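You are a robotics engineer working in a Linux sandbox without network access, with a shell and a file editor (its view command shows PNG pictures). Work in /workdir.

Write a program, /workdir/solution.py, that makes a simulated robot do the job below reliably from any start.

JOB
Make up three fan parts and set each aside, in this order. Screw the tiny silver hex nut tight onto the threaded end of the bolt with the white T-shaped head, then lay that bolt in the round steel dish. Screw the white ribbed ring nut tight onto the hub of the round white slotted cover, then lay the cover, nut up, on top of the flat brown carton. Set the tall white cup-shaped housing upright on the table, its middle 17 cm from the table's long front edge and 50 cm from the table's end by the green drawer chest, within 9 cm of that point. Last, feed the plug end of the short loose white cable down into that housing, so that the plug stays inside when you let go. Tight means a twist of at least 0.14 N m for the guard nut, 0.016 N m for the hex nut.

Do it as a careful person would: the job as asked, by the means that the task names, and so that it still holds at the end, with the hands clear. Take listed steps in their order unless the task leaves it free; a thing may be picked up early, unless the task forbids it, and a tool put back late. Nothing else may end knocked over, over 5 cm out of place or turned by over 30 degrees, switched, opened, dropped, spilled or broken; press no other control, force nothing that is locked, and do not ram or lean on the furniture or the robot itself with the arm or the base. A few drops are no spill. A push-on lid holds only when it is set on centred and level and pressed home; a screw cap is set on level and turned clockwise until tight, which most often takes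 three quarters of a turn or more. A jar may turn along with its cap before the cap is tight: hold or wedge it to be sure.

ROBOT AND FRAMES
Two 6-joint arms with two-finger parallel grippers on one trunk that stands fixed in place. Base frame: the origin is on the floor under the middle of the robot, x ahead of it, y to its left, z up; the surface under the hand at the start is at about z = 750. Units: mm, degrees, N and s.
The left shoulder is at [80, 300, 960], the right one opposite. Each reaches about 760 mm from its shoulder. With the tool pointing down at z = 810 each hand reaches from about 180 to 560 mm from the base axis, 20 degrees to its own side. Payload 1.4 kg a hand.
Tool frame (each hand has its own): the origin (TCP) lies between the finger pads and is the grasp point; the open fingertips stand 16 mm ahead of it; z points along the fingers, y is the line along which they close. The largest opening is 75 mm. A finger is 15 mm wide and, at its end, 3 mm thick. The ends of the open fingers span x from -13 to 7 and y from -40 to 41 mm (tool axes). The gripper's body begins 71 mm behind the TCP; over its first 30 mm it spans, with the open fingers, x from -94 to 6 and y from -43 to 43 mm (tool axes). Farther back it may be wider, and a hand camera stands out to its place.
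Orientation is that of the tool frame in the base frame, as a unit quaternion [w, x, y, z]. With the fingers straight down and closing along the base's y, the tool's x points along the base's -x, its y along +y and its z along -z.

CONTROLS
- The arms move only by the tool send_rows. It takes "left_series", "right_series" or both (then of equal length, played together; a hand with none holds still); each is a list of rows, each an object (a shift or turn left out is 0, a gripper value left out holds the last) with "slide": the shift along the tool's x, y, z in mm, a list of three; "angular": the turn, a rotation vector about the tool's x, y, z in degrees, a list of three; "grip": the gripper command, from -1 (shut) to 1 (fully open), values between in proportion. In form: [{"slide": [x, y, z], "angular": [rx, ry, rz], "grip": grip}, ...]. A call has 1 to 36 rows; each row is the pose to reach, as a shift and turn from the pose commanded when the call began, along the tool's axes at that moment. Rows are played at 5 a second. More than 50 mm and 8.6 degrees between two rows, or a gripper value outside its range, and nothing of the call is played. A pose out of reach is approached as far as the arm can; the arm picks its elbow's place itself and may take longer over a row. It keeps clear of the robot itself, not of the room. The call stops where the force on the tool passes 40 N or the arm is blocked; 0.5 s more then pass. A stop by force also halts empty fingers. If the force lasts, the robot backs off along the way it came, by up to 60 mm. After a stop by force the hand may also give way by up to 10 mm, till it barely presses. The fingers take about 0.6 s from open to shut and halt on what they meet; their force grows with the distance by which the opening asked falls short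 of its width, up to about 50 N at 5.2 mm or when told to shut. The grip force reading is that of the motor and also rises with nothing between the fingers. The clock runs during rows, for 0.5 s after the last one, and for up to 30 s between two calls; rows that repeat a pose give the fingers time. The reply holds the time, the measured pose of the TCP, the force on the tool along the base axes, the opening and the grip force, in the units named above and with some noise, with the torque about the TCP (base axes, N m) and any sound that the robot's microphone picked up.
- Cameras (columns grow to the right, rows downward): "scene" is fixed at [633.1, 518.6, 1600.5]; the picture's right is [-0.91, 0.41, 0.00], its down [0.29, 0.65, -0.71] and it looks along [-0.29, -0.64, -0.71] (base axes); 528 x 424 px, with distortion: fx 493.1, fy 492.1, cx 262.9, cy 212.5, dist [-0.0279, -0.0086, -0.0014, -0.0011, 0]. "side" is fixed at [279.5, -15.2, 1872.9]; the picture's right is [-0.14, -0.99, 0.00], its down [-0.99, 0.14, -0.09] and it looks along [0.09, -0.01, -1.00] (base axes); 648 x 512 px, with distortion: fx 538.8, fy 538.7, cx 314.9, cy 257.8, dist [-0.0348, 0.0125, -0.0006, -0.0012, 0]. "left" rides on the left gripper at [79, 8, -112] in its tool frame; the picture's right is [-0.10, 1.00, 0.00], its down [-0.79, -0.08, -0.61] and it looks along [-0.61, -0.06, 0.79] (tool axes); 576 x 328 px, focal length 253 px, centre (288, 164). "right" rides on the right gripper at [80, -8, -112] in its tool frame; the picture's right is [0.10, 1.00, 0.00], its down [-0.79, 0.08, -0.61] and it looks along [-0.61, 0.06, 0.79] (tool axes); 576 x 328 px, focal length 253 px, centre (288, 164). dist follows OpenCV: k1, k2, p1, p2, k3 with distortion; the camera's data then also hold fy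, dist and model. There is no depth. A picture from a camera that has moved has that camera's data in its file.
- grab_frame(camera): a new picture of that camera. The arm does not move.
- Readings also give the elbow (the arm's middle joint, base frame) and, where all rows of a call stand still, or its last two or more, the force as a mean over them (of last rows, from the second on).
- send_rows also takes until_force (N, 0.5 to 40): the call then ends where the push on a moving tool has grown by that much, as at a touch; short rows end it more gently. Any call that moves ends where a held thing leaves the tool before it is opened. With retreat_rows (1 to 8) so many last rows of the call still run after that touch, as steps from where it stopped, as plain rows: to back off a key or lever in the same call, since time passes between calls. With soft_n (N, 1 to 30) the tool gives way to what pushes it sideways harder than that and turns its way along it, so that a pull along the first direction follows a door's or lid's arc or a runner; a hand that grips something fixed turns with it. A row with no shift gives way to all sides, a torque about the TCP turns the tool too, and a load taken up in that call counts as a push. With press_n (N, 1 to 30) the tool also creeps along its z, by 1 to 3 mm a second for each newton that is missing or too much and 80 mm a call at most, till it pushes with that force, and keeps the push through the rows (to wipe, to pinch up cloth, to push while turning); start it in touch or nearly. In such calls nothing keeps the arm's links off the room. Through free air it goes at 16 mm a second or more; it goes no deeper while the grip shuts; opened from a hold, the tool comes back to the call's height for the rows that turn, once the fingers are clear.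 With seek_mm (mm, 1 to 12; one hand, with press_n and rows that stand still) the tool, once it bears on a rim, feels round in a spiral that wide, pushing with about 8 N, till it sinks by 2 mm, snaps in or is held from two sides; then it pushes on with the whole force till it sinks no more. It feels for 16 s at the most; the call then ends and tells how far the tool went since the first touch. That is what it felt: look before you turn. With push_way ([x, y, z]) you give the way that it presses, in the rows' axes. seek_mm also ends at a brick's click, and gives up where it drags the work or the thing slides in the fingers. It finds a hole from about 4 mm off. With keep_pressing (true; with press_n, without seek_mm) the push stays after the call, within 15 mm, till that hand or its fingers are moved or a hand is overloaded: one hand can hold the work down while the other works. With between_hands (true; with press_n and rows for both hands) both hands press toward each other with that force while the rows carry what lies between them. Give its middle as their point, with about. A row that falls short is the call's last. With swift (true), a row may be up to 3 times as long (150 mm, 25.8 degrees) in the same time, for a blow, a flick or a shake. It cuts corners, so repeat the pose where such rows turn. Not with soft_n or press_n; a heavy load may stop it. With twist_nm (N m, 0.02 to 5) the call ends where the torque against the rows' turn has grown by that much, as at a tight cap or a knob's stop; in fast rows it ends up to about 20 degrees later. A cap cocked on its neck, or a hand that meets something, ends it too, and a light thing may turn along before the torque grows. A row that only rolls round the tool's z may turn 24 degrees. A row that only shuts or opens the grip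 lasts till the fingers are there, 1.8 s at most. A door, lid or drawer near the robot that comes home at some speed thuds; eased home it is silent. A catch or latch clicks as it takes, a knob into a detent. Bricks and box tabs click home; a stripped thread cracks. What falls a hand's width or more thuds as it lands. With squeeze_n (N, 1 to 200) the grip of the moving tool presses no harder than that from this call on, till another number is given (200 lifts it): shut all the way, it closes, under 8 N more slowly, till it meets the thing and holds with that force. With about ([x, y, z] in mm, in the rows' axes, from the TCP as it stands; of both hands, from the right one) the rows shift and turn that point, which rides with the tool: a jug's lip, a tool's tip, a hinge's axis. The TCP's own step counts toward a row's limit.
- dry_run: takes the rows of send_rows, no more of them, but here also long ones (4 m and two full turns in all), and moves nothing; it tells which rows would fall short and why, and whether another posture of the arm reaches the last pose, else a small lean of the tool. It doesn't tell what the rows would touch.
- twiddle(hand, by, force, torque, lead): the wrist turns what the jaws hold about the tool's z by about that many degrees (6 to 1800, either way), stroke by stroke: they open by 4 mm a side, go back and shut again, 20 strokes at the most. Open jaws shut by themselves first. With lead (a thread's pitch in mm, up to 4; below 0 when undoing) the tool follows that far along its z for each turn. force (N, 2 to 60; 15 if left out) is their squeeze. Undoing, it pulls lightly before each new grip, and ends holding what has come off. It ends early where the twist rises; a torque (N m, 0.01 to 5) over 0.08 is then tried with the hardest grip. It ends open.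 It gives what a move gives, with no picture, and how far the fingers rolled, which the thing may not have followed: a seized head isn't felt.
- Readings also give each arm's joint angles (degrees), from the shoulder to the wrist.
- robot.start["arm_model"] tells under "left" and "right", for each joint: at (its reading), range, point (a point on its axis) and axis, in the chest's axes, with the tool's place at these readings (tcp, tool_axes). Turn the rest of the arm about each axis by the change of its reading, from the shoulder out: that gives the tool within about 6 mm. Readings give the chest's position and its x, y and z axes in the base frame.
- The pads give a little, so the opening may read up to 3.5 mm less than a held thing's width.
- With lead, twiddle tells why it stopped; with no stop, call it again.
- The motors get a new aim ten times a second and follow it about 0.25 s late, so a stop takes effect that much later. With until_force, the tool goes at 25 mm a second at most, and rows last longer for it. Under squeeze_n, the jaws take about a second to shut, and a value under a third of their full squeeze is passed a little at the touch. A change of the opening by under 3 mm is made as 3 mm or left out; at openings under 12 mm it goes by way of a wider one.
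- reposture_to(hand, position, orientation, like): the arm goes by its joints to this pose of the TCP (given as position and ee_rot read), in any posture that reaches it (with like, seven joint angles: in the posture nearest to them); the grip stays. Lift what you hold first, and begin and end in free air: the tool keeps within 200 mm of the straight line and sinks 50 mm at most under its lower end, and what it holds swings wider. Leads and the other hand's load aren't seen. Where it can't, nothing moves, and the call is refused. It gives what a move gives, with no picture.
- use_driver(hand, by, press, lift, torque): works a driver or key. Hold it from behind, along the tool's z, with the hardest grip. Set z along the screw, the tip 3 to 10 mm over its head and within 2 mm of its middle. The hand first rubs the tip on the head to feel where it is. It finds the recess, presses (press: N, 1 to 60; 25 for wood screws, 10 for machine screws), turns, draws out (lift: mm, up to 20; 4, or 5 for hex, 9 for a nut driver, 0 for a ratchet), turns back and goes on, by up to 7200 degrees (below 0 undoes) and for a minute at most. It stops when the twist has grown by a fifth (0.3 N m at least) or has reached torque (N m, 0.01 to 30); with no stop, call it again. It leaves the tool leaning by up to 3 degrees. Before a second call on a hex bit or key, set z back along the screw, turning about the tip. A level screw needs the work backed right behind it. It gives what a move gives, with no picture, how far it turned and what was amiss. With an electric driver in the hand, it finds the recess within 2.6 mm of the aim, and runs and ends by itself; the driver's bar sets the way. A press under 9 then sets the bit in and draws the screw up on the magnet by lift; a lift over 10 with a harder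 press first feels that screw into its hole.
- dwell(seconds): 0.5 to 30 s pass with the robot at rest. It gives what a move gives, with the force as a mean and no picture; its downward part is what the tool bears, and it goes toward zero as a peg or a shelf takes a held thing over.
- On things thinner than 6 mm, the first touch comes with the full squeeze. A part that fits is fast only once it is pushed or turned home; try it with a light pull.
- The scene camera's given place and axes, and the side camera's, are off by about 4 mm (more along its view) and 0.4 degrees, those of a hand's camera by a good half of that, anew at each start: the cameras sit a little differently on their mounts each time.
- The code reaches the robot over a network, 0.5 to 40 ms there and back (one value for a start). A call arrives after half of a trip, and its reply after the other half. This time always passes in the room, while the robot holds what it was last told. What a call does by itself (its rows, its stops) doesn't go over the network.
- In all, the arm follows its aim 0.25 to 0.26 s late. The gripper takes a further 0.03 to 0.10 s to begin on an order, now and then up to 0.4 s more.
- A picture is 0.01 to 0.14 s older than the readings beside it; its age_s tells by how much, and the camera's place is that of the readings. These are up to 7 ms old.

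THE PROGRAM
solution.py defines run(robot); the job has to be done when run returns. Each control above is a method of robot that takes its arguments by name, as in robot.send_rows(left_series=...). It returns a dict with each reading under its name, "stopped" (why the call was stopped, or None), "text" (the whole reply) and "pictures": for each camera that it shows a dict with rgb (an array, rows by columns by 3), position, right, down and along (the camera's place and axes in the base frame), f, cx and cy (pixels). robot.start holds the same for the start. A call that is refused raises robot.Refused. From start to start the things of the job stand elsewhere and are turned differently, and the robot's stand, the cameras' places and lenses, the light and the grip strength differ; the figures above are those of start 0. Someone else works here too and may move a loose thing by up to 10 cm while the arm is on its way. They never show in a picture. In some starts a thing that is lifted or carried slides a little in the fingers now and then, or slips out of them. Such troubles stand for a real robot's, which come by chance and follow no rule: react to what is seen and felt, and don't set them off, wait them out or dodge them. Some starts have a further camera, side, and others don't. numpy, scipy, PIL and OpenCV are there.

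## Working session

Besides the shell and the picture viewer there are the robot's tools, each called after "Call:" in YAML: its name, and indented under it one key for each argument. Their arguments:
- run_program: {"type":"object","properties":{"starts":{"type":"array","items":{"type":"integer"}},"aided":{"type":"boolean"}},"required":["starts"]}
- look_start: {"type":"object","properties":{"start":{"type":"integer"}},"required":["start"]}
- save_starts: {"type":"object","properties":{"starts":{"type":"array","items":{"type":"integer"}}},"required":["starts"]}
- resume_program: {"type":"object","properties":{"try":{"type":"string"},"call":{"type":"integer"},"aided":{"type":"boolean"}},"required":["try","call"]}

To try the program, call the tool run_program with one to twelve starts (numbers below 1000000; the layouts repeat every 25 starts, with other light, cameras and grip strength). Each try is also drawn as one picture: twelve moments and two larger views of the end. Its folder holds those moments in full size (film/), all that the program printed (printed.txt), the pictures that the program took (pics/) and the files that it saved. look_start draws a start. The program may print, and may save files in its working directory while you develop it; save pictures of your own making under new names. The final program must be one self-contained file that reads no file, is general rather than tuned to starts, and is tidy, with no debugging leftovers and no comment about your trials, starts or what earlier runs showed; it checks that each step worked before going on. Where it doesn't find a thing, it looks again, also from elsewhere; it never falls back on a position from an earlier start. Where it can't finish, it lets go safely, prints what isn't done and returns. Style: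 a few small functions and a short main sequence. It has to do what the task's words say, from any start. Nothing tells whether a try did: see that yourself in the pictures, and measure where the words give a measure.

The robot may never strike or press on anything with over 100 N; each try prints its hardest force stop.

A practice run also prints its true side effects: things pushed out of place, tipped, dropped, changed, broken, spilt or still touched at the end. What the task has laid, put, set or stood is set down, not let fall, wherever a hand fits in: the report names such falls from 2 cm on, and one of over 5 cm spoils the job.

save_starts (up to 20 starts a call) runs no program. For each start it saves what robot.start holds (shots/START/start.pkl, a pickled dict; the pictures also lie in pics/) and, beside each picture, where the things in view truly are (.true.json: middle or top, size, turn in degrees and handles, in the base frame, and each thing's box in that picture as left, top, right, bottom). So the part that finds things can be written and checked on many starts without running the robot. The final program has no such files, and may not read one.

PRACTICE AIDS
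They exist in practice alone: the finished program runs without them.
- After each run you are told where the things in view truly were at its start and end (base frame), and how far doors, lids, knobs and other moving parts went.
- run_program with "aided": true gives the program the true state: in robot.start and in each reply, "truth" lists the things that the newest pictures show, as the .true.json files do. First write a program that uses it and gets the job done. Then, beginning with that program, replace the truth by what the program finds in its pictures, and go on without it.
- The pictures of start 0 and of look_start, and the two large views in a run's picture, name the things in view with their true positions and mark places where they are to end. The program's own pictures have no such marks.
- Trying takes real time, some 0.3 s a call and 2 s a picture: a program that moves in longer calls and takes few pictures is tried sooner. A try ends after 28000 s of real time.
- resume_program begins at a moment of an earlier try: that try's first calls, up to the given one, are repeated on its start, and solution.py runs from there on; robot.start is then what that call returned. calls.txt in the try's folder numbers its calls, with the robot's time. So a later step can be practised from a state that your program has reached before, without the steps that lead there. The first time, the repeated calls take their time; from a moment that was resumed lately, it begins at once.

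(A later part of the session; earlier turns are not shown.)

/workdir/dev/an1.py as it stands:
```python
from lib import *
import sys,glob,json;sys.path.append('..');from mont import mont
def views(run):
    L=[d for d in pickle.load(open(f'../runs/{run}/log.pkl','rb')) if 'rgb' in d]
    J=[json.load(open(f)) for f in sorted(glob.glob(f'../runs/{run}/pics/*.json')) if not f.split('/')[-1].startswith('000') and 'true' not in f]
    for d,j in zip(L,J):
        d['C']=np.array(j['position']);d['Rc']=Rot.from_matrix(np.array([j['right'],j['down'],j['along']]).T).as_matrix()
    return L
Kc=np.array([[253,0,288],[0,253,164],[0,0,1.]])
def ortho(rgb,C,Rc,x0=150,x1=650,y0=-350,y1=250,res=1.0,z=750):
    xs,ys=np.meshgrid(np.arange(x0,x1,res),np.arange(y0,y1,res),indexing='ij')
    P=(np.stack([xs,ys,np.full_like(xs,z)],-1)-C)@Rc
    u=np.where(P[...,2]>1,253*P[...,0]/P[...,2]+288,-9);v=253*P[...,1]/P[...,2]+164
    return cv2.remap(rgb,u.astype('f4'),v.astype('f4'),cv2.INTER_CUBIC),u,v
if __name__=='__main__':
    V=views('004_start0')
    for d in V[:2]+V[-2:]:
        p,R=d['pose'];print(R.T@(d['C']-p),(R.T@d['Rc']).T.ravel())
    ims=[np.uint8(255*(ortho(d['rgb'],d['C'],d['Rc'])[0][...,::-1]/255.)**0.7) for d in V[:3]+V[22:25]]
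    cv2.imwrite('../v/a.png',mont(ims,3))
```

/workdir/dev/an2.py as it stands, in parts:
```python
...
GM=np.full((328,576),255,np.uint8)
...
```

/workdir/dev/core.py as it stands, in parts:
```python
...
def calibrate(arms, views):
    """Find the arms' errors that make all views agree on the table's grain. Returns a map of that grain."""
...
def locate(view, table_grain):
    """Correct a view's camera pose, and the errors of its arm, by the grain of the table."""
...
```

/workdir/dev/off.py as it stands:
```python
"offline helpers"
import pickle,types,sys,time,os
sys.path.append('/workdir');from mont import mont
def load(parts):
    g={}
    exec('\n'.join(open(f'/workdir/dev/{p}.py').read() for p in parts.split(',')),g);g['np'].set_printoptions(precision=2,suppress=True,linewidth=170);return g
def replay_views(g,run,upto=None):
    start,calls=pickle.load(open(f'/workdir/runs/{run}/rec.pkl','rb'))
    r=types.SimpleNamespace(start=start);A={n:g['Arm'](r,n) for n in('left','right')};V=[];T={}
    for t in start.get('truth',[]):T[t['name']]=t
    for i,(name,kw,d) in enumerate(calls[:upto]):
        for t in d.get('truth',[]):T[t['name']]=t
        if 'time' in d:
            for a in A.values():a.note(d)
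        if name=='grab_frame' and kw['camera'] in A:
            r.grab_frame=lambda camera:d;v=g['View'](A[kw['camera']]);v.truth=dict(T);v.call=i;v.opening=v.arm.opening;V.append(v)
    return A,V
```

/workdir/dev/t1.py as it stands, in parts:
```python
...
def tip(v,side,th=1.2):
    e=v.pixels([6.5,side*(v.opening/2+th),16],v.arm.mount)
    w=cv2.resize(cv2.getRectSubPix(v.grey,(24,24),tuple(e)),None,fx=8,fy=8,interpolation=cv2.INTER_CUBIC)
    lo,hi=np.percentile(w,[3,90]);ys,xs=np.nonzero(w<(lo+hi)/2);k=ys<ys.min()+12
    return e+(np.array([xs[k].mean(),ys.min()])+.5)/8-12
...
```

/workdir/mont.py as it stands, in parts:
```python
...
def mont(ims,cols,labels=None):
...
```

View /workdir/v/a.png

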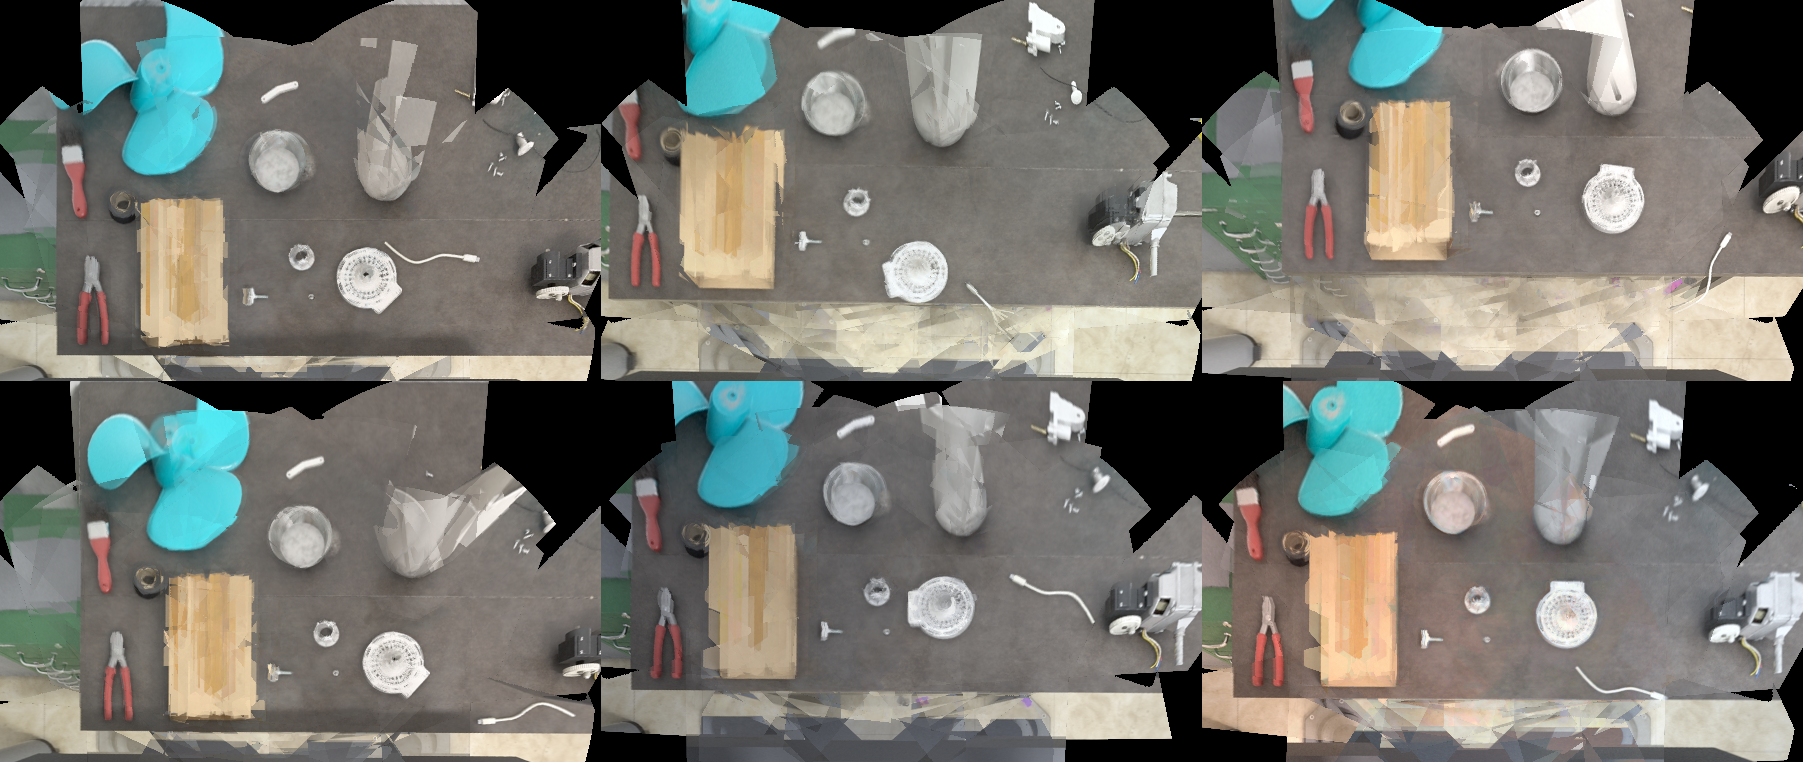

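```bash
cd /workdir/dev
cat > an5.py <<'E'
from an2 import *
import warnings;warnings.simplefilter('ignore')
V,C,Rc,cnt,M,off=pickle.load(open('ba_004_start5.pkl','rb'))
def st(x,y,z,h,res):
    S=[]
    for d,c,R in zip(V,C,Rc):
        o,u,v=ortho(d['rgb'].astype('f4').mean(2),c,R,x0=x-h,x1=x+h,y0=y-h,y1=y+h,res=res,z=z)
        m=cv2.remap(GM,u.astype('f4'),v.astype('f4'),cv2.INTER_NEAREST)>0
        S.append(np.where(m,o,np.nan))
    im=cv2.cvtColor(np.uint8(np.clip(np.nan_to_num(np.nanmedian(S,0)),0,255)),8)
    n=len(im);step=10 if h<50 else 20
    for k in np.arange(-h//step*step,h,step):
        p=int((k+h)/res);cv2.line(im,(p,0),(p,6+6*(k==0)),(0,255,255));cv2.line(im,(0,p),(6+6*(k==0),p),(0,255,255))
    return im
L=[(360,89,z,35,.2) for z in(756,760,763)]+[(440,-2,z,35,.2) for z in (753,764)]+[(403,-136,z,70,.4) for z in(754,758,762,772,780)]+[(620,48,z,70,.4) for z in(752,770)]+[(596,-174,z,87.5,.5) for z in(890,897,904)]
cv2.imwrite('../v/a.png',mont([st(*l) for l in L],5,[l[2] for l in L]))
E
python3 an5.py
```

```text
(no output)
```

View /workdir/v/a.png

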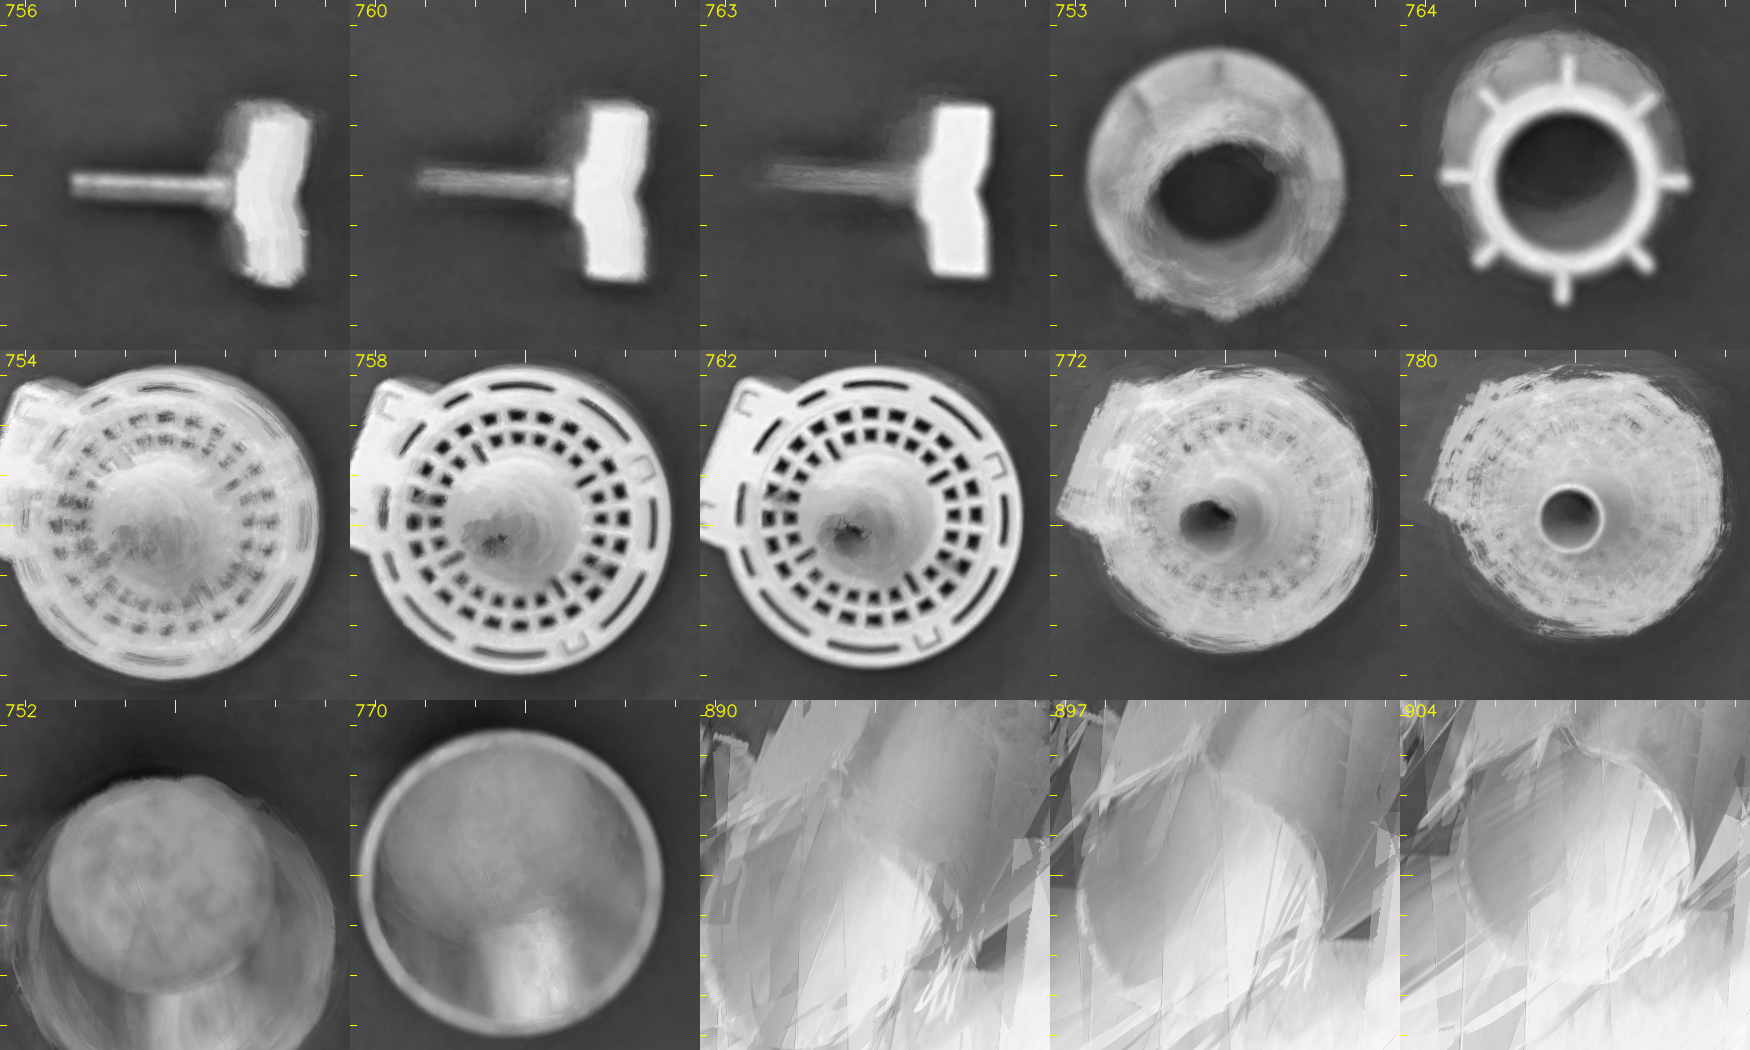

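```bash
cd /workdir; ls; ls dev runs | head -80
```

```text
dev
mont.py
pics
runs
shots
solution.py
start0
v
dev:
an1.py
an2.py
an3.py
an4.py
an5.py
anch.pkl
arm2.py
ba_004_start0.pkl
ba_004_start2.pkl
ba_004_start5.pkl
base0.py
build.py
cal_007_start0.pkl
cal_007_start19.pkl
cal_007_start3.pkl
cal_007_start34.pkl
cal_007_start6.pkl
cal_007_start7.pkl
core.py
e1.py
e2.py
e3.py
e4.py
kin.py
lib.py
off.py
t1.py
wrap.py

runs:
003_start0
004_start0
004_start2
004_start5
005_start0
006_start0
007_start0
007_start19
007_start3
007_start34
007_start6
007_start7
```

```bash
cd /workdir/dev; cat core.py
```

```text
from itertools import combinations

import cv2
import numpy as np
from scipy.optimize import least_squares
from scipy.spatial.transform import Rotation

TABLE = 750.0
UP = np.array([0.0, 0.0, 1.0])
JOINTS = [0, 1, 3, 4, 5, 6]


class Trouble(Exception):
    """A step did not work out."""


# ---------------------------------------------------------------- poses

def turn(degrees):
    return cv2.Rodrigues(np.radians(np.asarray(degrees, float)))[0]


def turn_vector(matrix):
    return Rotation.from_matrix(matrix).as_rotvec(degrees=True)


def pose(position=(0, 0, 0), axes=np.eye(3)):
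    matrix = np.eye(4)
    matrix[:3, :3], matrix[:3, 3] = axes, position
    return matrix


def small_pose(six):
    return pose(six[:3], turn(six[3:]))


def apply(frame, points):
    return np.asarray(points, float) @ frame[:3, :3].T + frame[:3, 3]


def gap(goal, now):
    """Shift (mm) and turn (degrees) from one pose to another, in base axes."""
    return np.r_[goal[:3, 3] - now[:3, 3], turn_vector(goal[:3, :3] @ now[:3, :3].T)]


def shifted(frame, by):
    return pose(by) @ frame


def heading(degrees):
    return np.array([np.cos(np.radians(degrees)), np.sin(np.radians(degrees)), 0.0])


def bearing(vector):
    return np.degrees(np.arctan2(vector[1], vector[0]))


def downward(yaw, ahead=0.0, aside=0.0):
    """Tool axes with the camera looking along yaw and the fingers leaning ahead and to the left."""
    return turn([0, 0, yaw]) @ turn([aside, -ahead, 0]) @ np.diag([-1.0, 1.0, -1.0])


inverse, norm = np.linalg.inv, np.linalg.norm


# ---------------------------------------------------------------- arms

class Arm:
    """One arm: its kinematics as read, their measured errors, and its moves (in true poses)."""

    # joint zeros, joint sag, base shift and tilt, tool shift and tilt
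    ERROR_SPREAD = np.array([1, 1.5, 2, 4, 3, 4, .01, 1, 1, 2, 2, 1, 15, 15, 10, .4, .4, .01, 4, 4, 4, .4, .4, .01])
    WIGGLE = np.array([1, 1, -1, 1, 1, 1.0])

    def __init__(self, robot, name):
        self.robot, self.name, self.side = robot, name, 1 if name == "left" else -1
        model, chest = robot.start["arm_model"][name], np.array(robot.start["chest position"])
        self.zero, self.limits, self.axes = (np.array(model[key])[JOINTS] for key in ("at", "range", "axis"))
        self.axes /= norm(self.axes, axis=1, keepdims=True)
        self.points = np.array(model["point"])[JOINTS] + chest
        self.home = pose(model["tcp"] + chest, Rotation.from_matrix(np.transpose(model["tool_axes"])).as_matrix())
        self.errors = np.zeros(len(self.ERROR_SPREAD))
        self.fixes = []
        self.note(robot.start)
        self.aim = self.reading
        self.given_mount = inverse(self.reading) @ camera_pose(robot.start["pictures"][name])
        self.mount = self.given_mount

    def chain(self, angles):
        """The tool's pose, and each joint's axis and a point on it."""
        frame, axes, points = np.eye(4), [], []
        for axis, point, angle in zip(self.axes, self.points, angles - self.zero):
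            axes.append(frame[:3, :3] @ axis)
            points.append(apply(frame, point))
            spin = turn(axis * angle)
            frame = frame @ pose(point - spin @ point, spin)
        return frame @ self.home, np.array(axes), np.array(points)

    def true_pose(self, angles, errors=None):
        zeros, sag, base, tool = np.split(self.errors if errors is None else errors, 4)
        frame, axes, points = self.chain(angles)
        lever = np.cross(axes, apply(frame, [-35, 0, -120]) - points)[:, 2] / 300
        foot = pose(self.points[0])
        return foot @ small_pose(base) @ inverse(foot) @ self.chain(angles + zeros + sag * lever)[0] @ small_pose(tool)

    def solve(self, goal, seed=None, margin=4.0, as_read=False):
        """Joint angles for a pose, or None where it is out of reach."""
        angles, weights = np.array(self.angles if seed is None else seed), np.array([1, 1, 1, 4, 4, 4.0])
        for _ in range(40):
            frame, axes, points = self.chain(angles)
            miss = gap(goal, frame if as_read else self.true_pose(angles)) * weights
            if abs(miss).max() < 0.03:
                return angles
            rates = np.c_[np.radians(np.cross(axes, frame[:3, 3] - points)), axes].T * weights[:, None]
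            step = np.linalg.solve(rates.T @ rates + 0.02 * np.eye(6), rates.T @ miss)
            angles = np.clip(angles + step * min(1, 25 / abs(step).max()), *(self.limits + [margin, -margin]).T)
        return None

    def note(self, reply):
        w, x, y, z = reply[self.name + "_ee_rot"]
        self.reading = pose(reply[self.name + "_position"], Rotation.from_quat([x, y, z, w]).as_matrix())
        self.angles = np.array(reply[self.name + "_joint angles"])[JOINTS]
        self.angles = self.angles_at(self.reading)
        self.opening, self.force = reply[self.name + "_grip_width"], np.array(reply[self.name + "_ft_force"])
        self.reply = reply

    def angles_at(self, reading):
        angles = self.solve(reading, margin=-5, as_read=True)
        return self.angles if angles is None else angles

    @property
    def tool(self):
        return self.true_pose(self.angles)

    def play(self, postures, openings=None, **options):
        """Send the joints through these postures, one a row. Returns why it stopped early, if it did."""
        for first in range(0, len(postures), 36):
            aims = [self.chain(angles)[0] for angles in postures[first:first + 36]]
            steps = [inverse(self.aim) @ aim for aim in aims]
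            rows = [{"slide": s[:3, 3].tolist(), "angular": turn_vector(s[:3, :3]).tolist()} for s in steps]
            if openings is not None:
                for row, opening in zip(rows, np.broadcast_to(openings, len(postures))[first:]):
                    row["grip"] = float(np.clip(opening / 37.5 - 1, -1, 1))
            self.note(self.robot.send_rows(**{self.name + "_series": rows}, **options))
            self.aim = self.reading if self.reply["stopped"] else aims[-1]
            if self.reply["stopped"]:
                return self.reply["stopped"]
        return None

    def between(self, start, end, pace=40.0):
        """Postures along a joint move, each within a row's reach of the one before."""
        count = 1
        while True:
            postures = np.linspace(start, end, count + 1)
            frames = [self.chain(angles)[0] for angles in postures]
            steps = np.array([gap(a, b) for a, b in zip(frames, frames[1:])])
            excess = max(norm(steps[:, :3], axis=1).max() / pace, norm(steps[:, 3:], axis=1).max() / 8)
            if excess <= 1:
                return list(postures[1:])
            count = max(count + 1, int(count * excess))

    def wiggle(self, angles, size=1.0, rows=12):
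        """A fading to and fro about a posture, which leaves the joints' friction at rest in its middle."""
        return [angles + self.WIGGLE * size * (1 - k / rows) * (-1) ** k for k in range(rows + 1)]

    def swing(self, angles, opening=None):
        stop = self.play(self.between(self.angles_at(self.aim), angles) + [angles] * 2, opening)
        if stop:
            raise Trouble(f"the {self.name} arm was stopped: {stop}")

    def fit_errors(self):
        """Fit the errors to the camera poses that were measured, trusting the newest most."""
        def misfit(errors):
            misses = np.array([gap(seen, self.true_pose(angles, errors) @ self.mount) for angles, seen in self.fixes])
            misses[-1] *= 4
            return np.r_[(misses / SLACK).ravel(), errors / self.ERROR_SPREAD]
        self.errors = least_squares(misfit, self.errors, x_scale=self.ERROR_SPREAD, max_nfev=4).x


# ---------------------------------------------------------------- pictures

def camera_pose(picture):
    axes = np.transpose([picture["right"], picture["down"], picture["along"]])
    return pose(picture["position"], Rotation.from_matrix(axes).as_matrix())


class View:
    """A picture of a hand camera, with the best known pose of that camera."""

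    # corners of a finger in tool axes, y counted from its gripping face
    FINGER = np.array([[7, 0, 16], [7, 3, 16], [-3, 0, 16], [7, 21, -45], [7, 25, -62], [7, 0, -62], [-50, 0, -35.0]])

    def __init__(self, arm):
        picture = arm.robot.grab_frame(camera=arm.name)["pictures"][arm.name]
        self.arm, self.rgb = arm, np.asarray(picture["rgb"], np.uint8)
        self.focal, self.centre = picture["f"], np.array([picture["cx"], picture["cy"]]) - 0.5
        self.angles = arm.angles_at(camera_pose(picture) @ inverse(arm.given_mount))
        self.camera = arm.true_pose(self.angles) @ arm.mount
        self.grey = self.rgb.mean(2, dtype=np.float32)
        self.clear = np.ones(self.grey.shape, np.uint8)
        self.clear[240:] = 0
        for side in (1, -1):
            corners = self.pixels((self.FINGER + [0, arm.opening / 2, 0]) * [1, side, 1], arm.mount)
            outline = cv2.convexHull(np.int32(corners.round()))
            cv2.fillConvexPoly(self.clear, outline, 0)
            cv2.polylines(self.clear, [outline], True, 0, 5)

    def pixels(self, points, camera=None):
        local = apply(inverse(self.camera if camera is None else camera), points)
        return self.centre + self.focal * local[..., :2] / np.maximum(local[..., 2:], 1e-3)

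    def rays(self, pixels):
        """Directions of pixels in the camera's axes."""
        flat = (np.asarray(pixels) - self.centre) / self.focal
        return np.concatenate([flat, np.ones_like(flat[..., :1])], -1)

    def ground(self, pixels, height=TABLE):
        return meet_level(self.camera, self.rays(pixels), height)

    def sample(self, points, image=None):
        """What the picture shows at a grid of points, and which of them it shows well."""
        places = np.float32(np.clip(self.pixels(points), -99, 9999))
        values = cv2.remap(self.grey if image is None else image, places, None, cv2.INTER_LINEAR)
        offsets = self.camera[:3, 3] - points
        steep = offsets[..., 2] > 0.5 * norm(offsets, axis=-1)
        return values, (cv2.remap(self.clear, places, None, cv2.INTER_NEAREST) > 0) & steep


def meet_level(cameras, rays, height=TABLE):
    """Where rays (in camera axes) meet a level plane."""
    rays = np.einsum("...ij,...j->...i", cameras[..., :3, :3], rays)
    return cameras[..., :3, 3] + rays * (height - cameras[..., 2:3, 3]) / rays[..., 2:]


def level_grid(centre, half, step, height=TABLE):
    """Points of a level raster: columns run along x, rows along y."""
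    xs, ys = (np.arange(-h, h + step / 2, step) + c for c, h in zip(centre, np.broadcast_to(half, 2)))
    return np.dstack([*np.meshgrid(xs, ys), np.full((len(ys), len(xs)), height)])


def on_grid(grid, cells):
    """The points at (column, row) cells of a raster."""
    cells = np.asarray(cells, float)
    return grid[0, 0] + cells[..., :1] * (grid[0, 1] - grid[0, 0]) + cells[..., 1:] * (grid[1, 0] - grid[0, 0])


def peak(scores):
    """The best score, and its (column, row) to a fraction of a cell."""
    _, best, _, (x, y) = cv2.minMaxLoc(scores)
    if not (0 < x < scores.shape[1] - 1 and 0 < y < scores.shape[0] - 1):
        return best, np.array([x, y], float)
    before, after = scores[[y, y - 1], [x - 1, x]], scores[[y, y + 1], [x + 1, x]]
    return best, [x, y] + (after - before) / (2 * (2 * best - before - after) + 1e-9)


# ---------------------------------------------------------------- calibration on the table's grain

GRAIN_GRID = level_grid((500, -50), (340, 500), 1.25)


def grain(view):
    """The fine mottling of the bare table seen from above, and where it is seen."""
    shade, seen = view.sample(GRAIN_GRID, np.log(view.grey + 10))
    if seen.sum() < 500:
        return np.zeros_like(shade), np.zeros_like(seen)
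    bright = seen & (shade > np.percentile(shade[seen], 35) + 0.5)
    seen &= cv2.dilate(np.uint8(bright), np.ones((9, 9))) == 0
    weight = np.float32(seen)
    fine, coarse = (cv2.GaussianBlur(shade * weight, (0, 0), s) / (cv2.GaussianBlur(weight, (0, 0), s) + 1e-4) for s in (1.1, 5))
    return np.clip(fine - coarse, -0.06, 0.06) * weight, seen


def match_grain(first, second, search, half=18, spacing=26):
    """Points of the table that show the same grain in two top views."""
    cover = [cv2.blur(np.float32(seen), (2 * half + 1,) * 2) for _, seen in (first, second)]
    pairs = []
    for y, x in np.argwhere(((cover[0] > 0.8) & (cover[1] > 0.6))[::spacing, ::spacing]) * spacing:
        if min(x, y) < half or y + half >= len(cover[0]) or x + half >= len(cover[0].T):
            continue
        left, top = max(0, x - half - search), max(0, y - half - search)
        area = second[0][top:y + half + search + 1, left:x + half + search + 1]
        patch = first[0][y - half:y + half + 1, x - half:x + half + 1]
        score, cell = peak(cv2.matchTemplate(area, patch, cv2.TM_CCOEFF_NORMED))
        if score > 0.45:
            pairs.append([(x, y), cell + (left + half, top + half)])
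    pairs = np.float32(pairs).reshape(-1, 2, 2)
    agree = np.zeros(len(pairs), bool)
    if len(pairs) >= 6:
        fit, votes = cv2.estimateAffine2D(pairs[:, 0].copy(), pairs[:, 1].copy(), ransacReprojThreshold=1 + search / 20)
        if fit is not None and votes.sum() >= 6 and abs(fit[:, :2] - np.eye(2)).max() < 0.3:
            agree = votes.ravel() > 0
    return on_grid(GRAIN_GRID, pairs[agree, 0]), on_grid(GRAIN_GRID, pairs[agree, 1])


def robust_fit(misfit, start, data, scale, rounds=8):
    """Least squares in which the first `data` misfits count less the farther they are beyond `scale`."""
    values = np.array(start, float)
    for count in range(rounds):
        misses = misfit(values)
        if count % 4 == 0:
            rates = np.transpose([misfit(values + step) - misses for step in np.eye(len(values)) * 1e-3]) / 1e-3
        weights = np.ones(len(misses))
        weights[:data] = 1 / (1 + (misses[:data] / max(scale, 3 * np.median(abs(misses[:data])))) ** 2)
        values -= np.linalg.solve(rates.T * weights @ rates, rates.T @ (weights * misses))
    return values


SLACK = np.array([0.7, 0.7, 0.7, 0.15, 0.15, 0.15])


def calibrate(arms, views):
    """Find the arms' errors that make all views agree on the table's grain. Returns a map of that grain."""
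    def cameras(values):
        errors = dict(zip(arms, values[:48].reshape(2, -1) * Arm.ERROR_SPREAD))
        return np.array([view.arm.true_pose(view.angles, errors[view.arm]) @ view.arm.mount @ small_pose(slack * SLACK)
                         for view, slack in zip(views, values[48:].reshape(-1, 6))])

    def misfit(values):
        points = meet_level(cameras(values)[owners], rays)
        return np.r_[(points[0] - points[1])[:, :2].ravel() / 0.5, values]

    values = np.zeros(48 + 6 * len(views))
    for search in (45, 10, 4):
        grains, owners, rays = [grain(view) for view in views], [], []
        for pair in combinations(range(len(views)), 2):
            points = match_grain(grains[pair[0]], grains[pair[1]], search, spacing=36)
            owners += [pair] * len(points[0])
            rays += zip(*(views[k].rays(views[k].pixels(p)) for k, p in zip(pair, points)))
        if len(owners) < 100:
            raise Trouble("the table shows too little grain to calibrate on")
        owners, rays = np.transpose(owners), np.swapaxes(rays, 0, 1)
        values = robust_fit(misfit, values, 2 * owners.shape[1], 1.0)
        for view, camera in zip(views, cameras(values)):
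            view.camera = camera
    for arm, errors in zip(arms, values[:48].reshape(2, -1)):
        arm.errors = errors * Arm.ERROR_SPREAD
        arm.fixes = [(view.angles, view.camera) for view in views if view.arm is arm]
    shades, seen = np.swapaxes([grain(view) for view in views], 0, 1)
    return np.float32(shades.sum(0) / np.maximum(seen.sum(0), 1)), seen.any(0)


def locate(view, table_grain):
    """Correct a view's camera pose, and the errors of its arm, by the grain of the table."""
    for search in (8, 3):
        seen, known = match_grain(grain(view), table_grain, search, half=14, spacing=14)
        if len(seen) < 12:
            return False
        rays, start = view.rays(view.pixels(seen)), view.camera
        def misfit(six):
            return np.r_[(meet_level(start @ small_pose(six), rays) - known)[:, :2].ravel() / 0.4, six / SLACK / 3]
        view.camera = start @ small_pose(robust_fit(misfit, np.zeros(6), 2 * len(seen), 1.0))
    view.arm.fixes.append((view.angles, view.camera))
    view.arm.fit_errors()
    return True
```

```bash
cd /workdir/dev; cat wrap.py; echo ------; cat build.py; echo ------; cat off.py; echo ------; cat t1.py; echo ------; cat e4.py; echo -----; cat ../mont.py
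```

```text
# ---- development wrapper: record / replay
import pickle, os, time, zlib, sys
np.set_printoptions(precision=2, suppress=True, linewidth=170)
class Rec:
    def __init__(s, robot, replay=None, upto=0):
        s.robot=robot; s.calls=[]; s.old=None; s.upto=upto; s.n=0
        s.Refused=getattr(robot,'Refused',Exception)
        if replay:
            s.start,s.old=pickle.load(open(replay,'rb'))
        else: s.start=robot.start
        s.last=s.start; s.truth={}
    def __getattr__(s,name):
        def call(**kw):
            if s.old is not None and s.n<s.upto:
                n,k,d=s.old[s.n]
                assert n==name,('replay diverged',s.n,n,name)
            else:
                if s.robot is None: raise SystemExit('end of replay')
                d=getattr(s.robot,name)(**kw)
            s.n+=1; s.calls.append((name,kw,d))
            if 'time' in d: s.last=d
            for t in d.get('truth',[]) or []: s.truth[t['name']]=t
            return d
        return call
    def save(s): pickle.dump((s.start,s.calls),open('rec.pkl','wb'))
OUT=None; REC=None
def log(*a):
    print(f'[{REC.n} {REC.last["time"]:.0f}s]',*a,file=OUT,flush=True)
def tr(name):
    t=REC.truth.get(name)
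    return None if t is None else (t.get('centre',t.get('top')),t.get('yaw'),t.get('tilt'))
_main=run
def run(robot):
    global OUT,REC
    OUT=open('out.txt','w') if robot is not None else sys.stdout
    REC=Rec(robot,*REPLAY)
    try: _main(REC)
    finally:
        if robot is not None: REC.save()
------
import sys
# build.py part1,part2 [run upto]
parts=sys.argv[1].split(',')
rep=(f'/workdir/runs/{sys.argv[2]}/rec.pkl',int(sys.argv[3])) if len(sys.argv)>2 else ()
src='\n\n'.join(open(f'/workdir/dev/{p}.py').read() for p in parts)+f'\nREPLAY={rep!r}\n'+open('/workdir/dev/wrap.py').read()
open('/workdir/solution.py','w').write(src)
------
"offline helpers"
import pickle,types,sys,time,os
sys.path.append('/workdir');from mont import mont
def load(parts):
    g={}
    exec('\n'.join(open(f'/workdir/dev/{p}.py').read() for p in parts.split(',')),g);g['np'].set_printoptions(precision=2,suppress=True,linewidth=170);return g
def replay_views(g,run,upto=None):
    start,calls=pickle.load(open(f'/workdir/runs/{run}/rec.pkl','rb'))
    r=types.SimpleNamespace(start=start);A={n:g['Arm'](r,n) for n in('left','right')};V=[];T={}
    for t in start.get('truth',[]):T[t['name']]=t
    for i,(name,kw,d) in enumerate(calls[:upto]):
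        for t in d.get('truth',[]):T[t['name']]=t
        if 'time' in d:
            for a in A.values():a.note(d)
        if name=='grab_frame' and kw['camera'] in A:
            r.grab_frame=lambda camera:d;v=g['View'](A[kw['camera']]);v.truth=dict(T);v.call=i;v.opening=v.arm.opening;V.append(v)
    return A,V
------
from off import *
g=load('core');globals().update(g)
A,V=replay_views(g,'007_start0')
def tip(v,side,th=1.2):
    e=v.pixels([6.5,side*(v.opening/2+th),16],v.arm.mount)
    w=cv2.resize(cv2.getRectSubPix(v.grey,(24,24),tuple(e)),None,fx=8,fy=8,interpolation=cv2.INTER_CUBIC)
    lo,hi=np.percentile(w,[3,90]);ys,xs=np.nonzero(w<(lo+hi)/2);k=ys<ys.min()+12
    return e+(np.array([xs[k].mean(),ys.min()])+.5)/8-12
for vs in(V[-8:-5],V[-4:-1]):
    obs=np.array([[tip(v,s) for s in(1,-1)] for v in vs])
    def f(x):return np.ravel([[v.pixels([6.5,s*(v.opening/2+x[3]),16],pose(x[:3])@v.arm.mount) for s in(1,-1)] for v in vs])-obs.ravel()
    r=least_squares(f,[0,0,0,1.]);print(r.x,r.fun,vs[0].arm.mount[:3,3])
ims=[]
for run in ['007_start0','007_start3','007_start6','007_start7','007_start19','007_start34']:
    A,V=replay_views(g,run,38);t=time.time()
    G=calibrate(list(A.values()),V)
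    print(run,round(time.time()-t,1))
    for a in A.values():
        print('  ',a.errors[[1,2,3,4,5,7,8,9,10,12,13,14,15,16,18,19,20]],np.std([gap(c,a.true_pose(q)@a.mount) for q,c in a.fixes],0))
    pickle.dump(({n:(a.errors,a.fixes) for n,a in A.items()},[v.camera for v in V],G),open(f'cal_{run}.pkl','wb'))
    gr=level_grid((500,-50),(380,600),2,752)
    S=[v.sample(gr,np.float32(v.rgb)) for v in V]
    st=np.array([np.where(m[...,None],s,np.nan) for s,m in S])
    ims.append(np.uint8(255*(np.nan_to_num(np.nanmedian(st,0))/255)**.7)[...,::-1].transpose(1,0,2)[::-1,::-1])
cv2.imwrite('../v/a.png',mont(ims,3))
------
SURVEY=[(300,300,965,0,0,0),(250,330,965,-85,0,0),(330,130,965,-90,0,10),(260,110,965,-10,0,0),(340,160,965,60,0,-10),(430,140,965,10,15,-15),(420,330,965,-80,0,20),(200,150,965,-40,0,10)]
def run(robot):
    print(os.getcwd(),os.path.exists('/workdir/runs/006_start0/out.txt'),os.listdir('.'))
    L,R=Arm(robot,'left'),Arm(robot,'right')
    for A in (L,R):
        A.swing(A.solve(shifted(A.tool,[0,0,80])))
        A.swing(A.solve(pose([230,A.side*420,965],downward(A.side*30))))
    for A in (R,L):
        s=A.side
        for x,y,z,yaw,ah,asd in SURVEY:
            q=A.solve(pose([x,s*y,z],downward(s*yaw,ah,s*asd)))
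            if q is None: log('unreach',x,y,z);continue
            A.swing(q);View(A);log(q)
        A.swing(A.solve(pose([230,A.side*420,965],downward(A.side*30))))
    if abs(robot.start['truth'][0]['centre'][0]-310)>1 or abs(robot.start['truth'][0]['centre'][1]-41)>1: return
    R.swing(R.solve(pose([300,-80,960],downward(0))))
    L.swing(L.solve(pose([300,150,930],downward(-90,50))))
    for o in (75,10):
        R.swing(R.angles_at(R.aim),o);View(L);View(R)
    L.swing(L.solve(pose([300,60,880],downward(-90,50))));View(L)
    R.swing(R.solve(pose([300,-80,960],downward(90))));View(L);View(R)
    R.swing(R.solve(pose([300,-80,960],downward(-60))));View(L)
    robot.grab_frame(camera='scene');robot.grab_frame(camera='side')
    R.swing(R.solve(pose([480,-250,1000],downward(0,60))))
    for o in (75,50,25,0):
        R.swing(R.angles_at(R.aim),o);View(R);log(R.opening)
    L.swing(L.solve(pose([480,250,1000],downward(0,60))))
    for o in (75,50,25,0):
        L.swing(L.angles_at(L.aim),o);View(L);log(L.opening)
-----
import cv2,numpy as np,sys
def mont(ims,cols,labels=None):
    h=max(i.shape[0] for i in ims);w=max(i.shape[1] for i in ims)
    rows=(len(ims)+cols-1)//cols
    M=np.zeros((rows*h,cols*w,3),np.uint8)
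    for k,i in enumerate(ims):
        if i.ndim==2:i=cv2.cvtColor(i,cv2.COLOR_GRAY2BGR)
        r,c=divmod(k,cols);M[r*h:r*h+i.shape[0],c*w:c*w+i.shape[1]]=i
        if labels: cv2.putText(M,str(labels[k]),(c*w+4,r*h+16),0,0.55,(0,255,255),1,cv2.LINE_AA)
    return M
```

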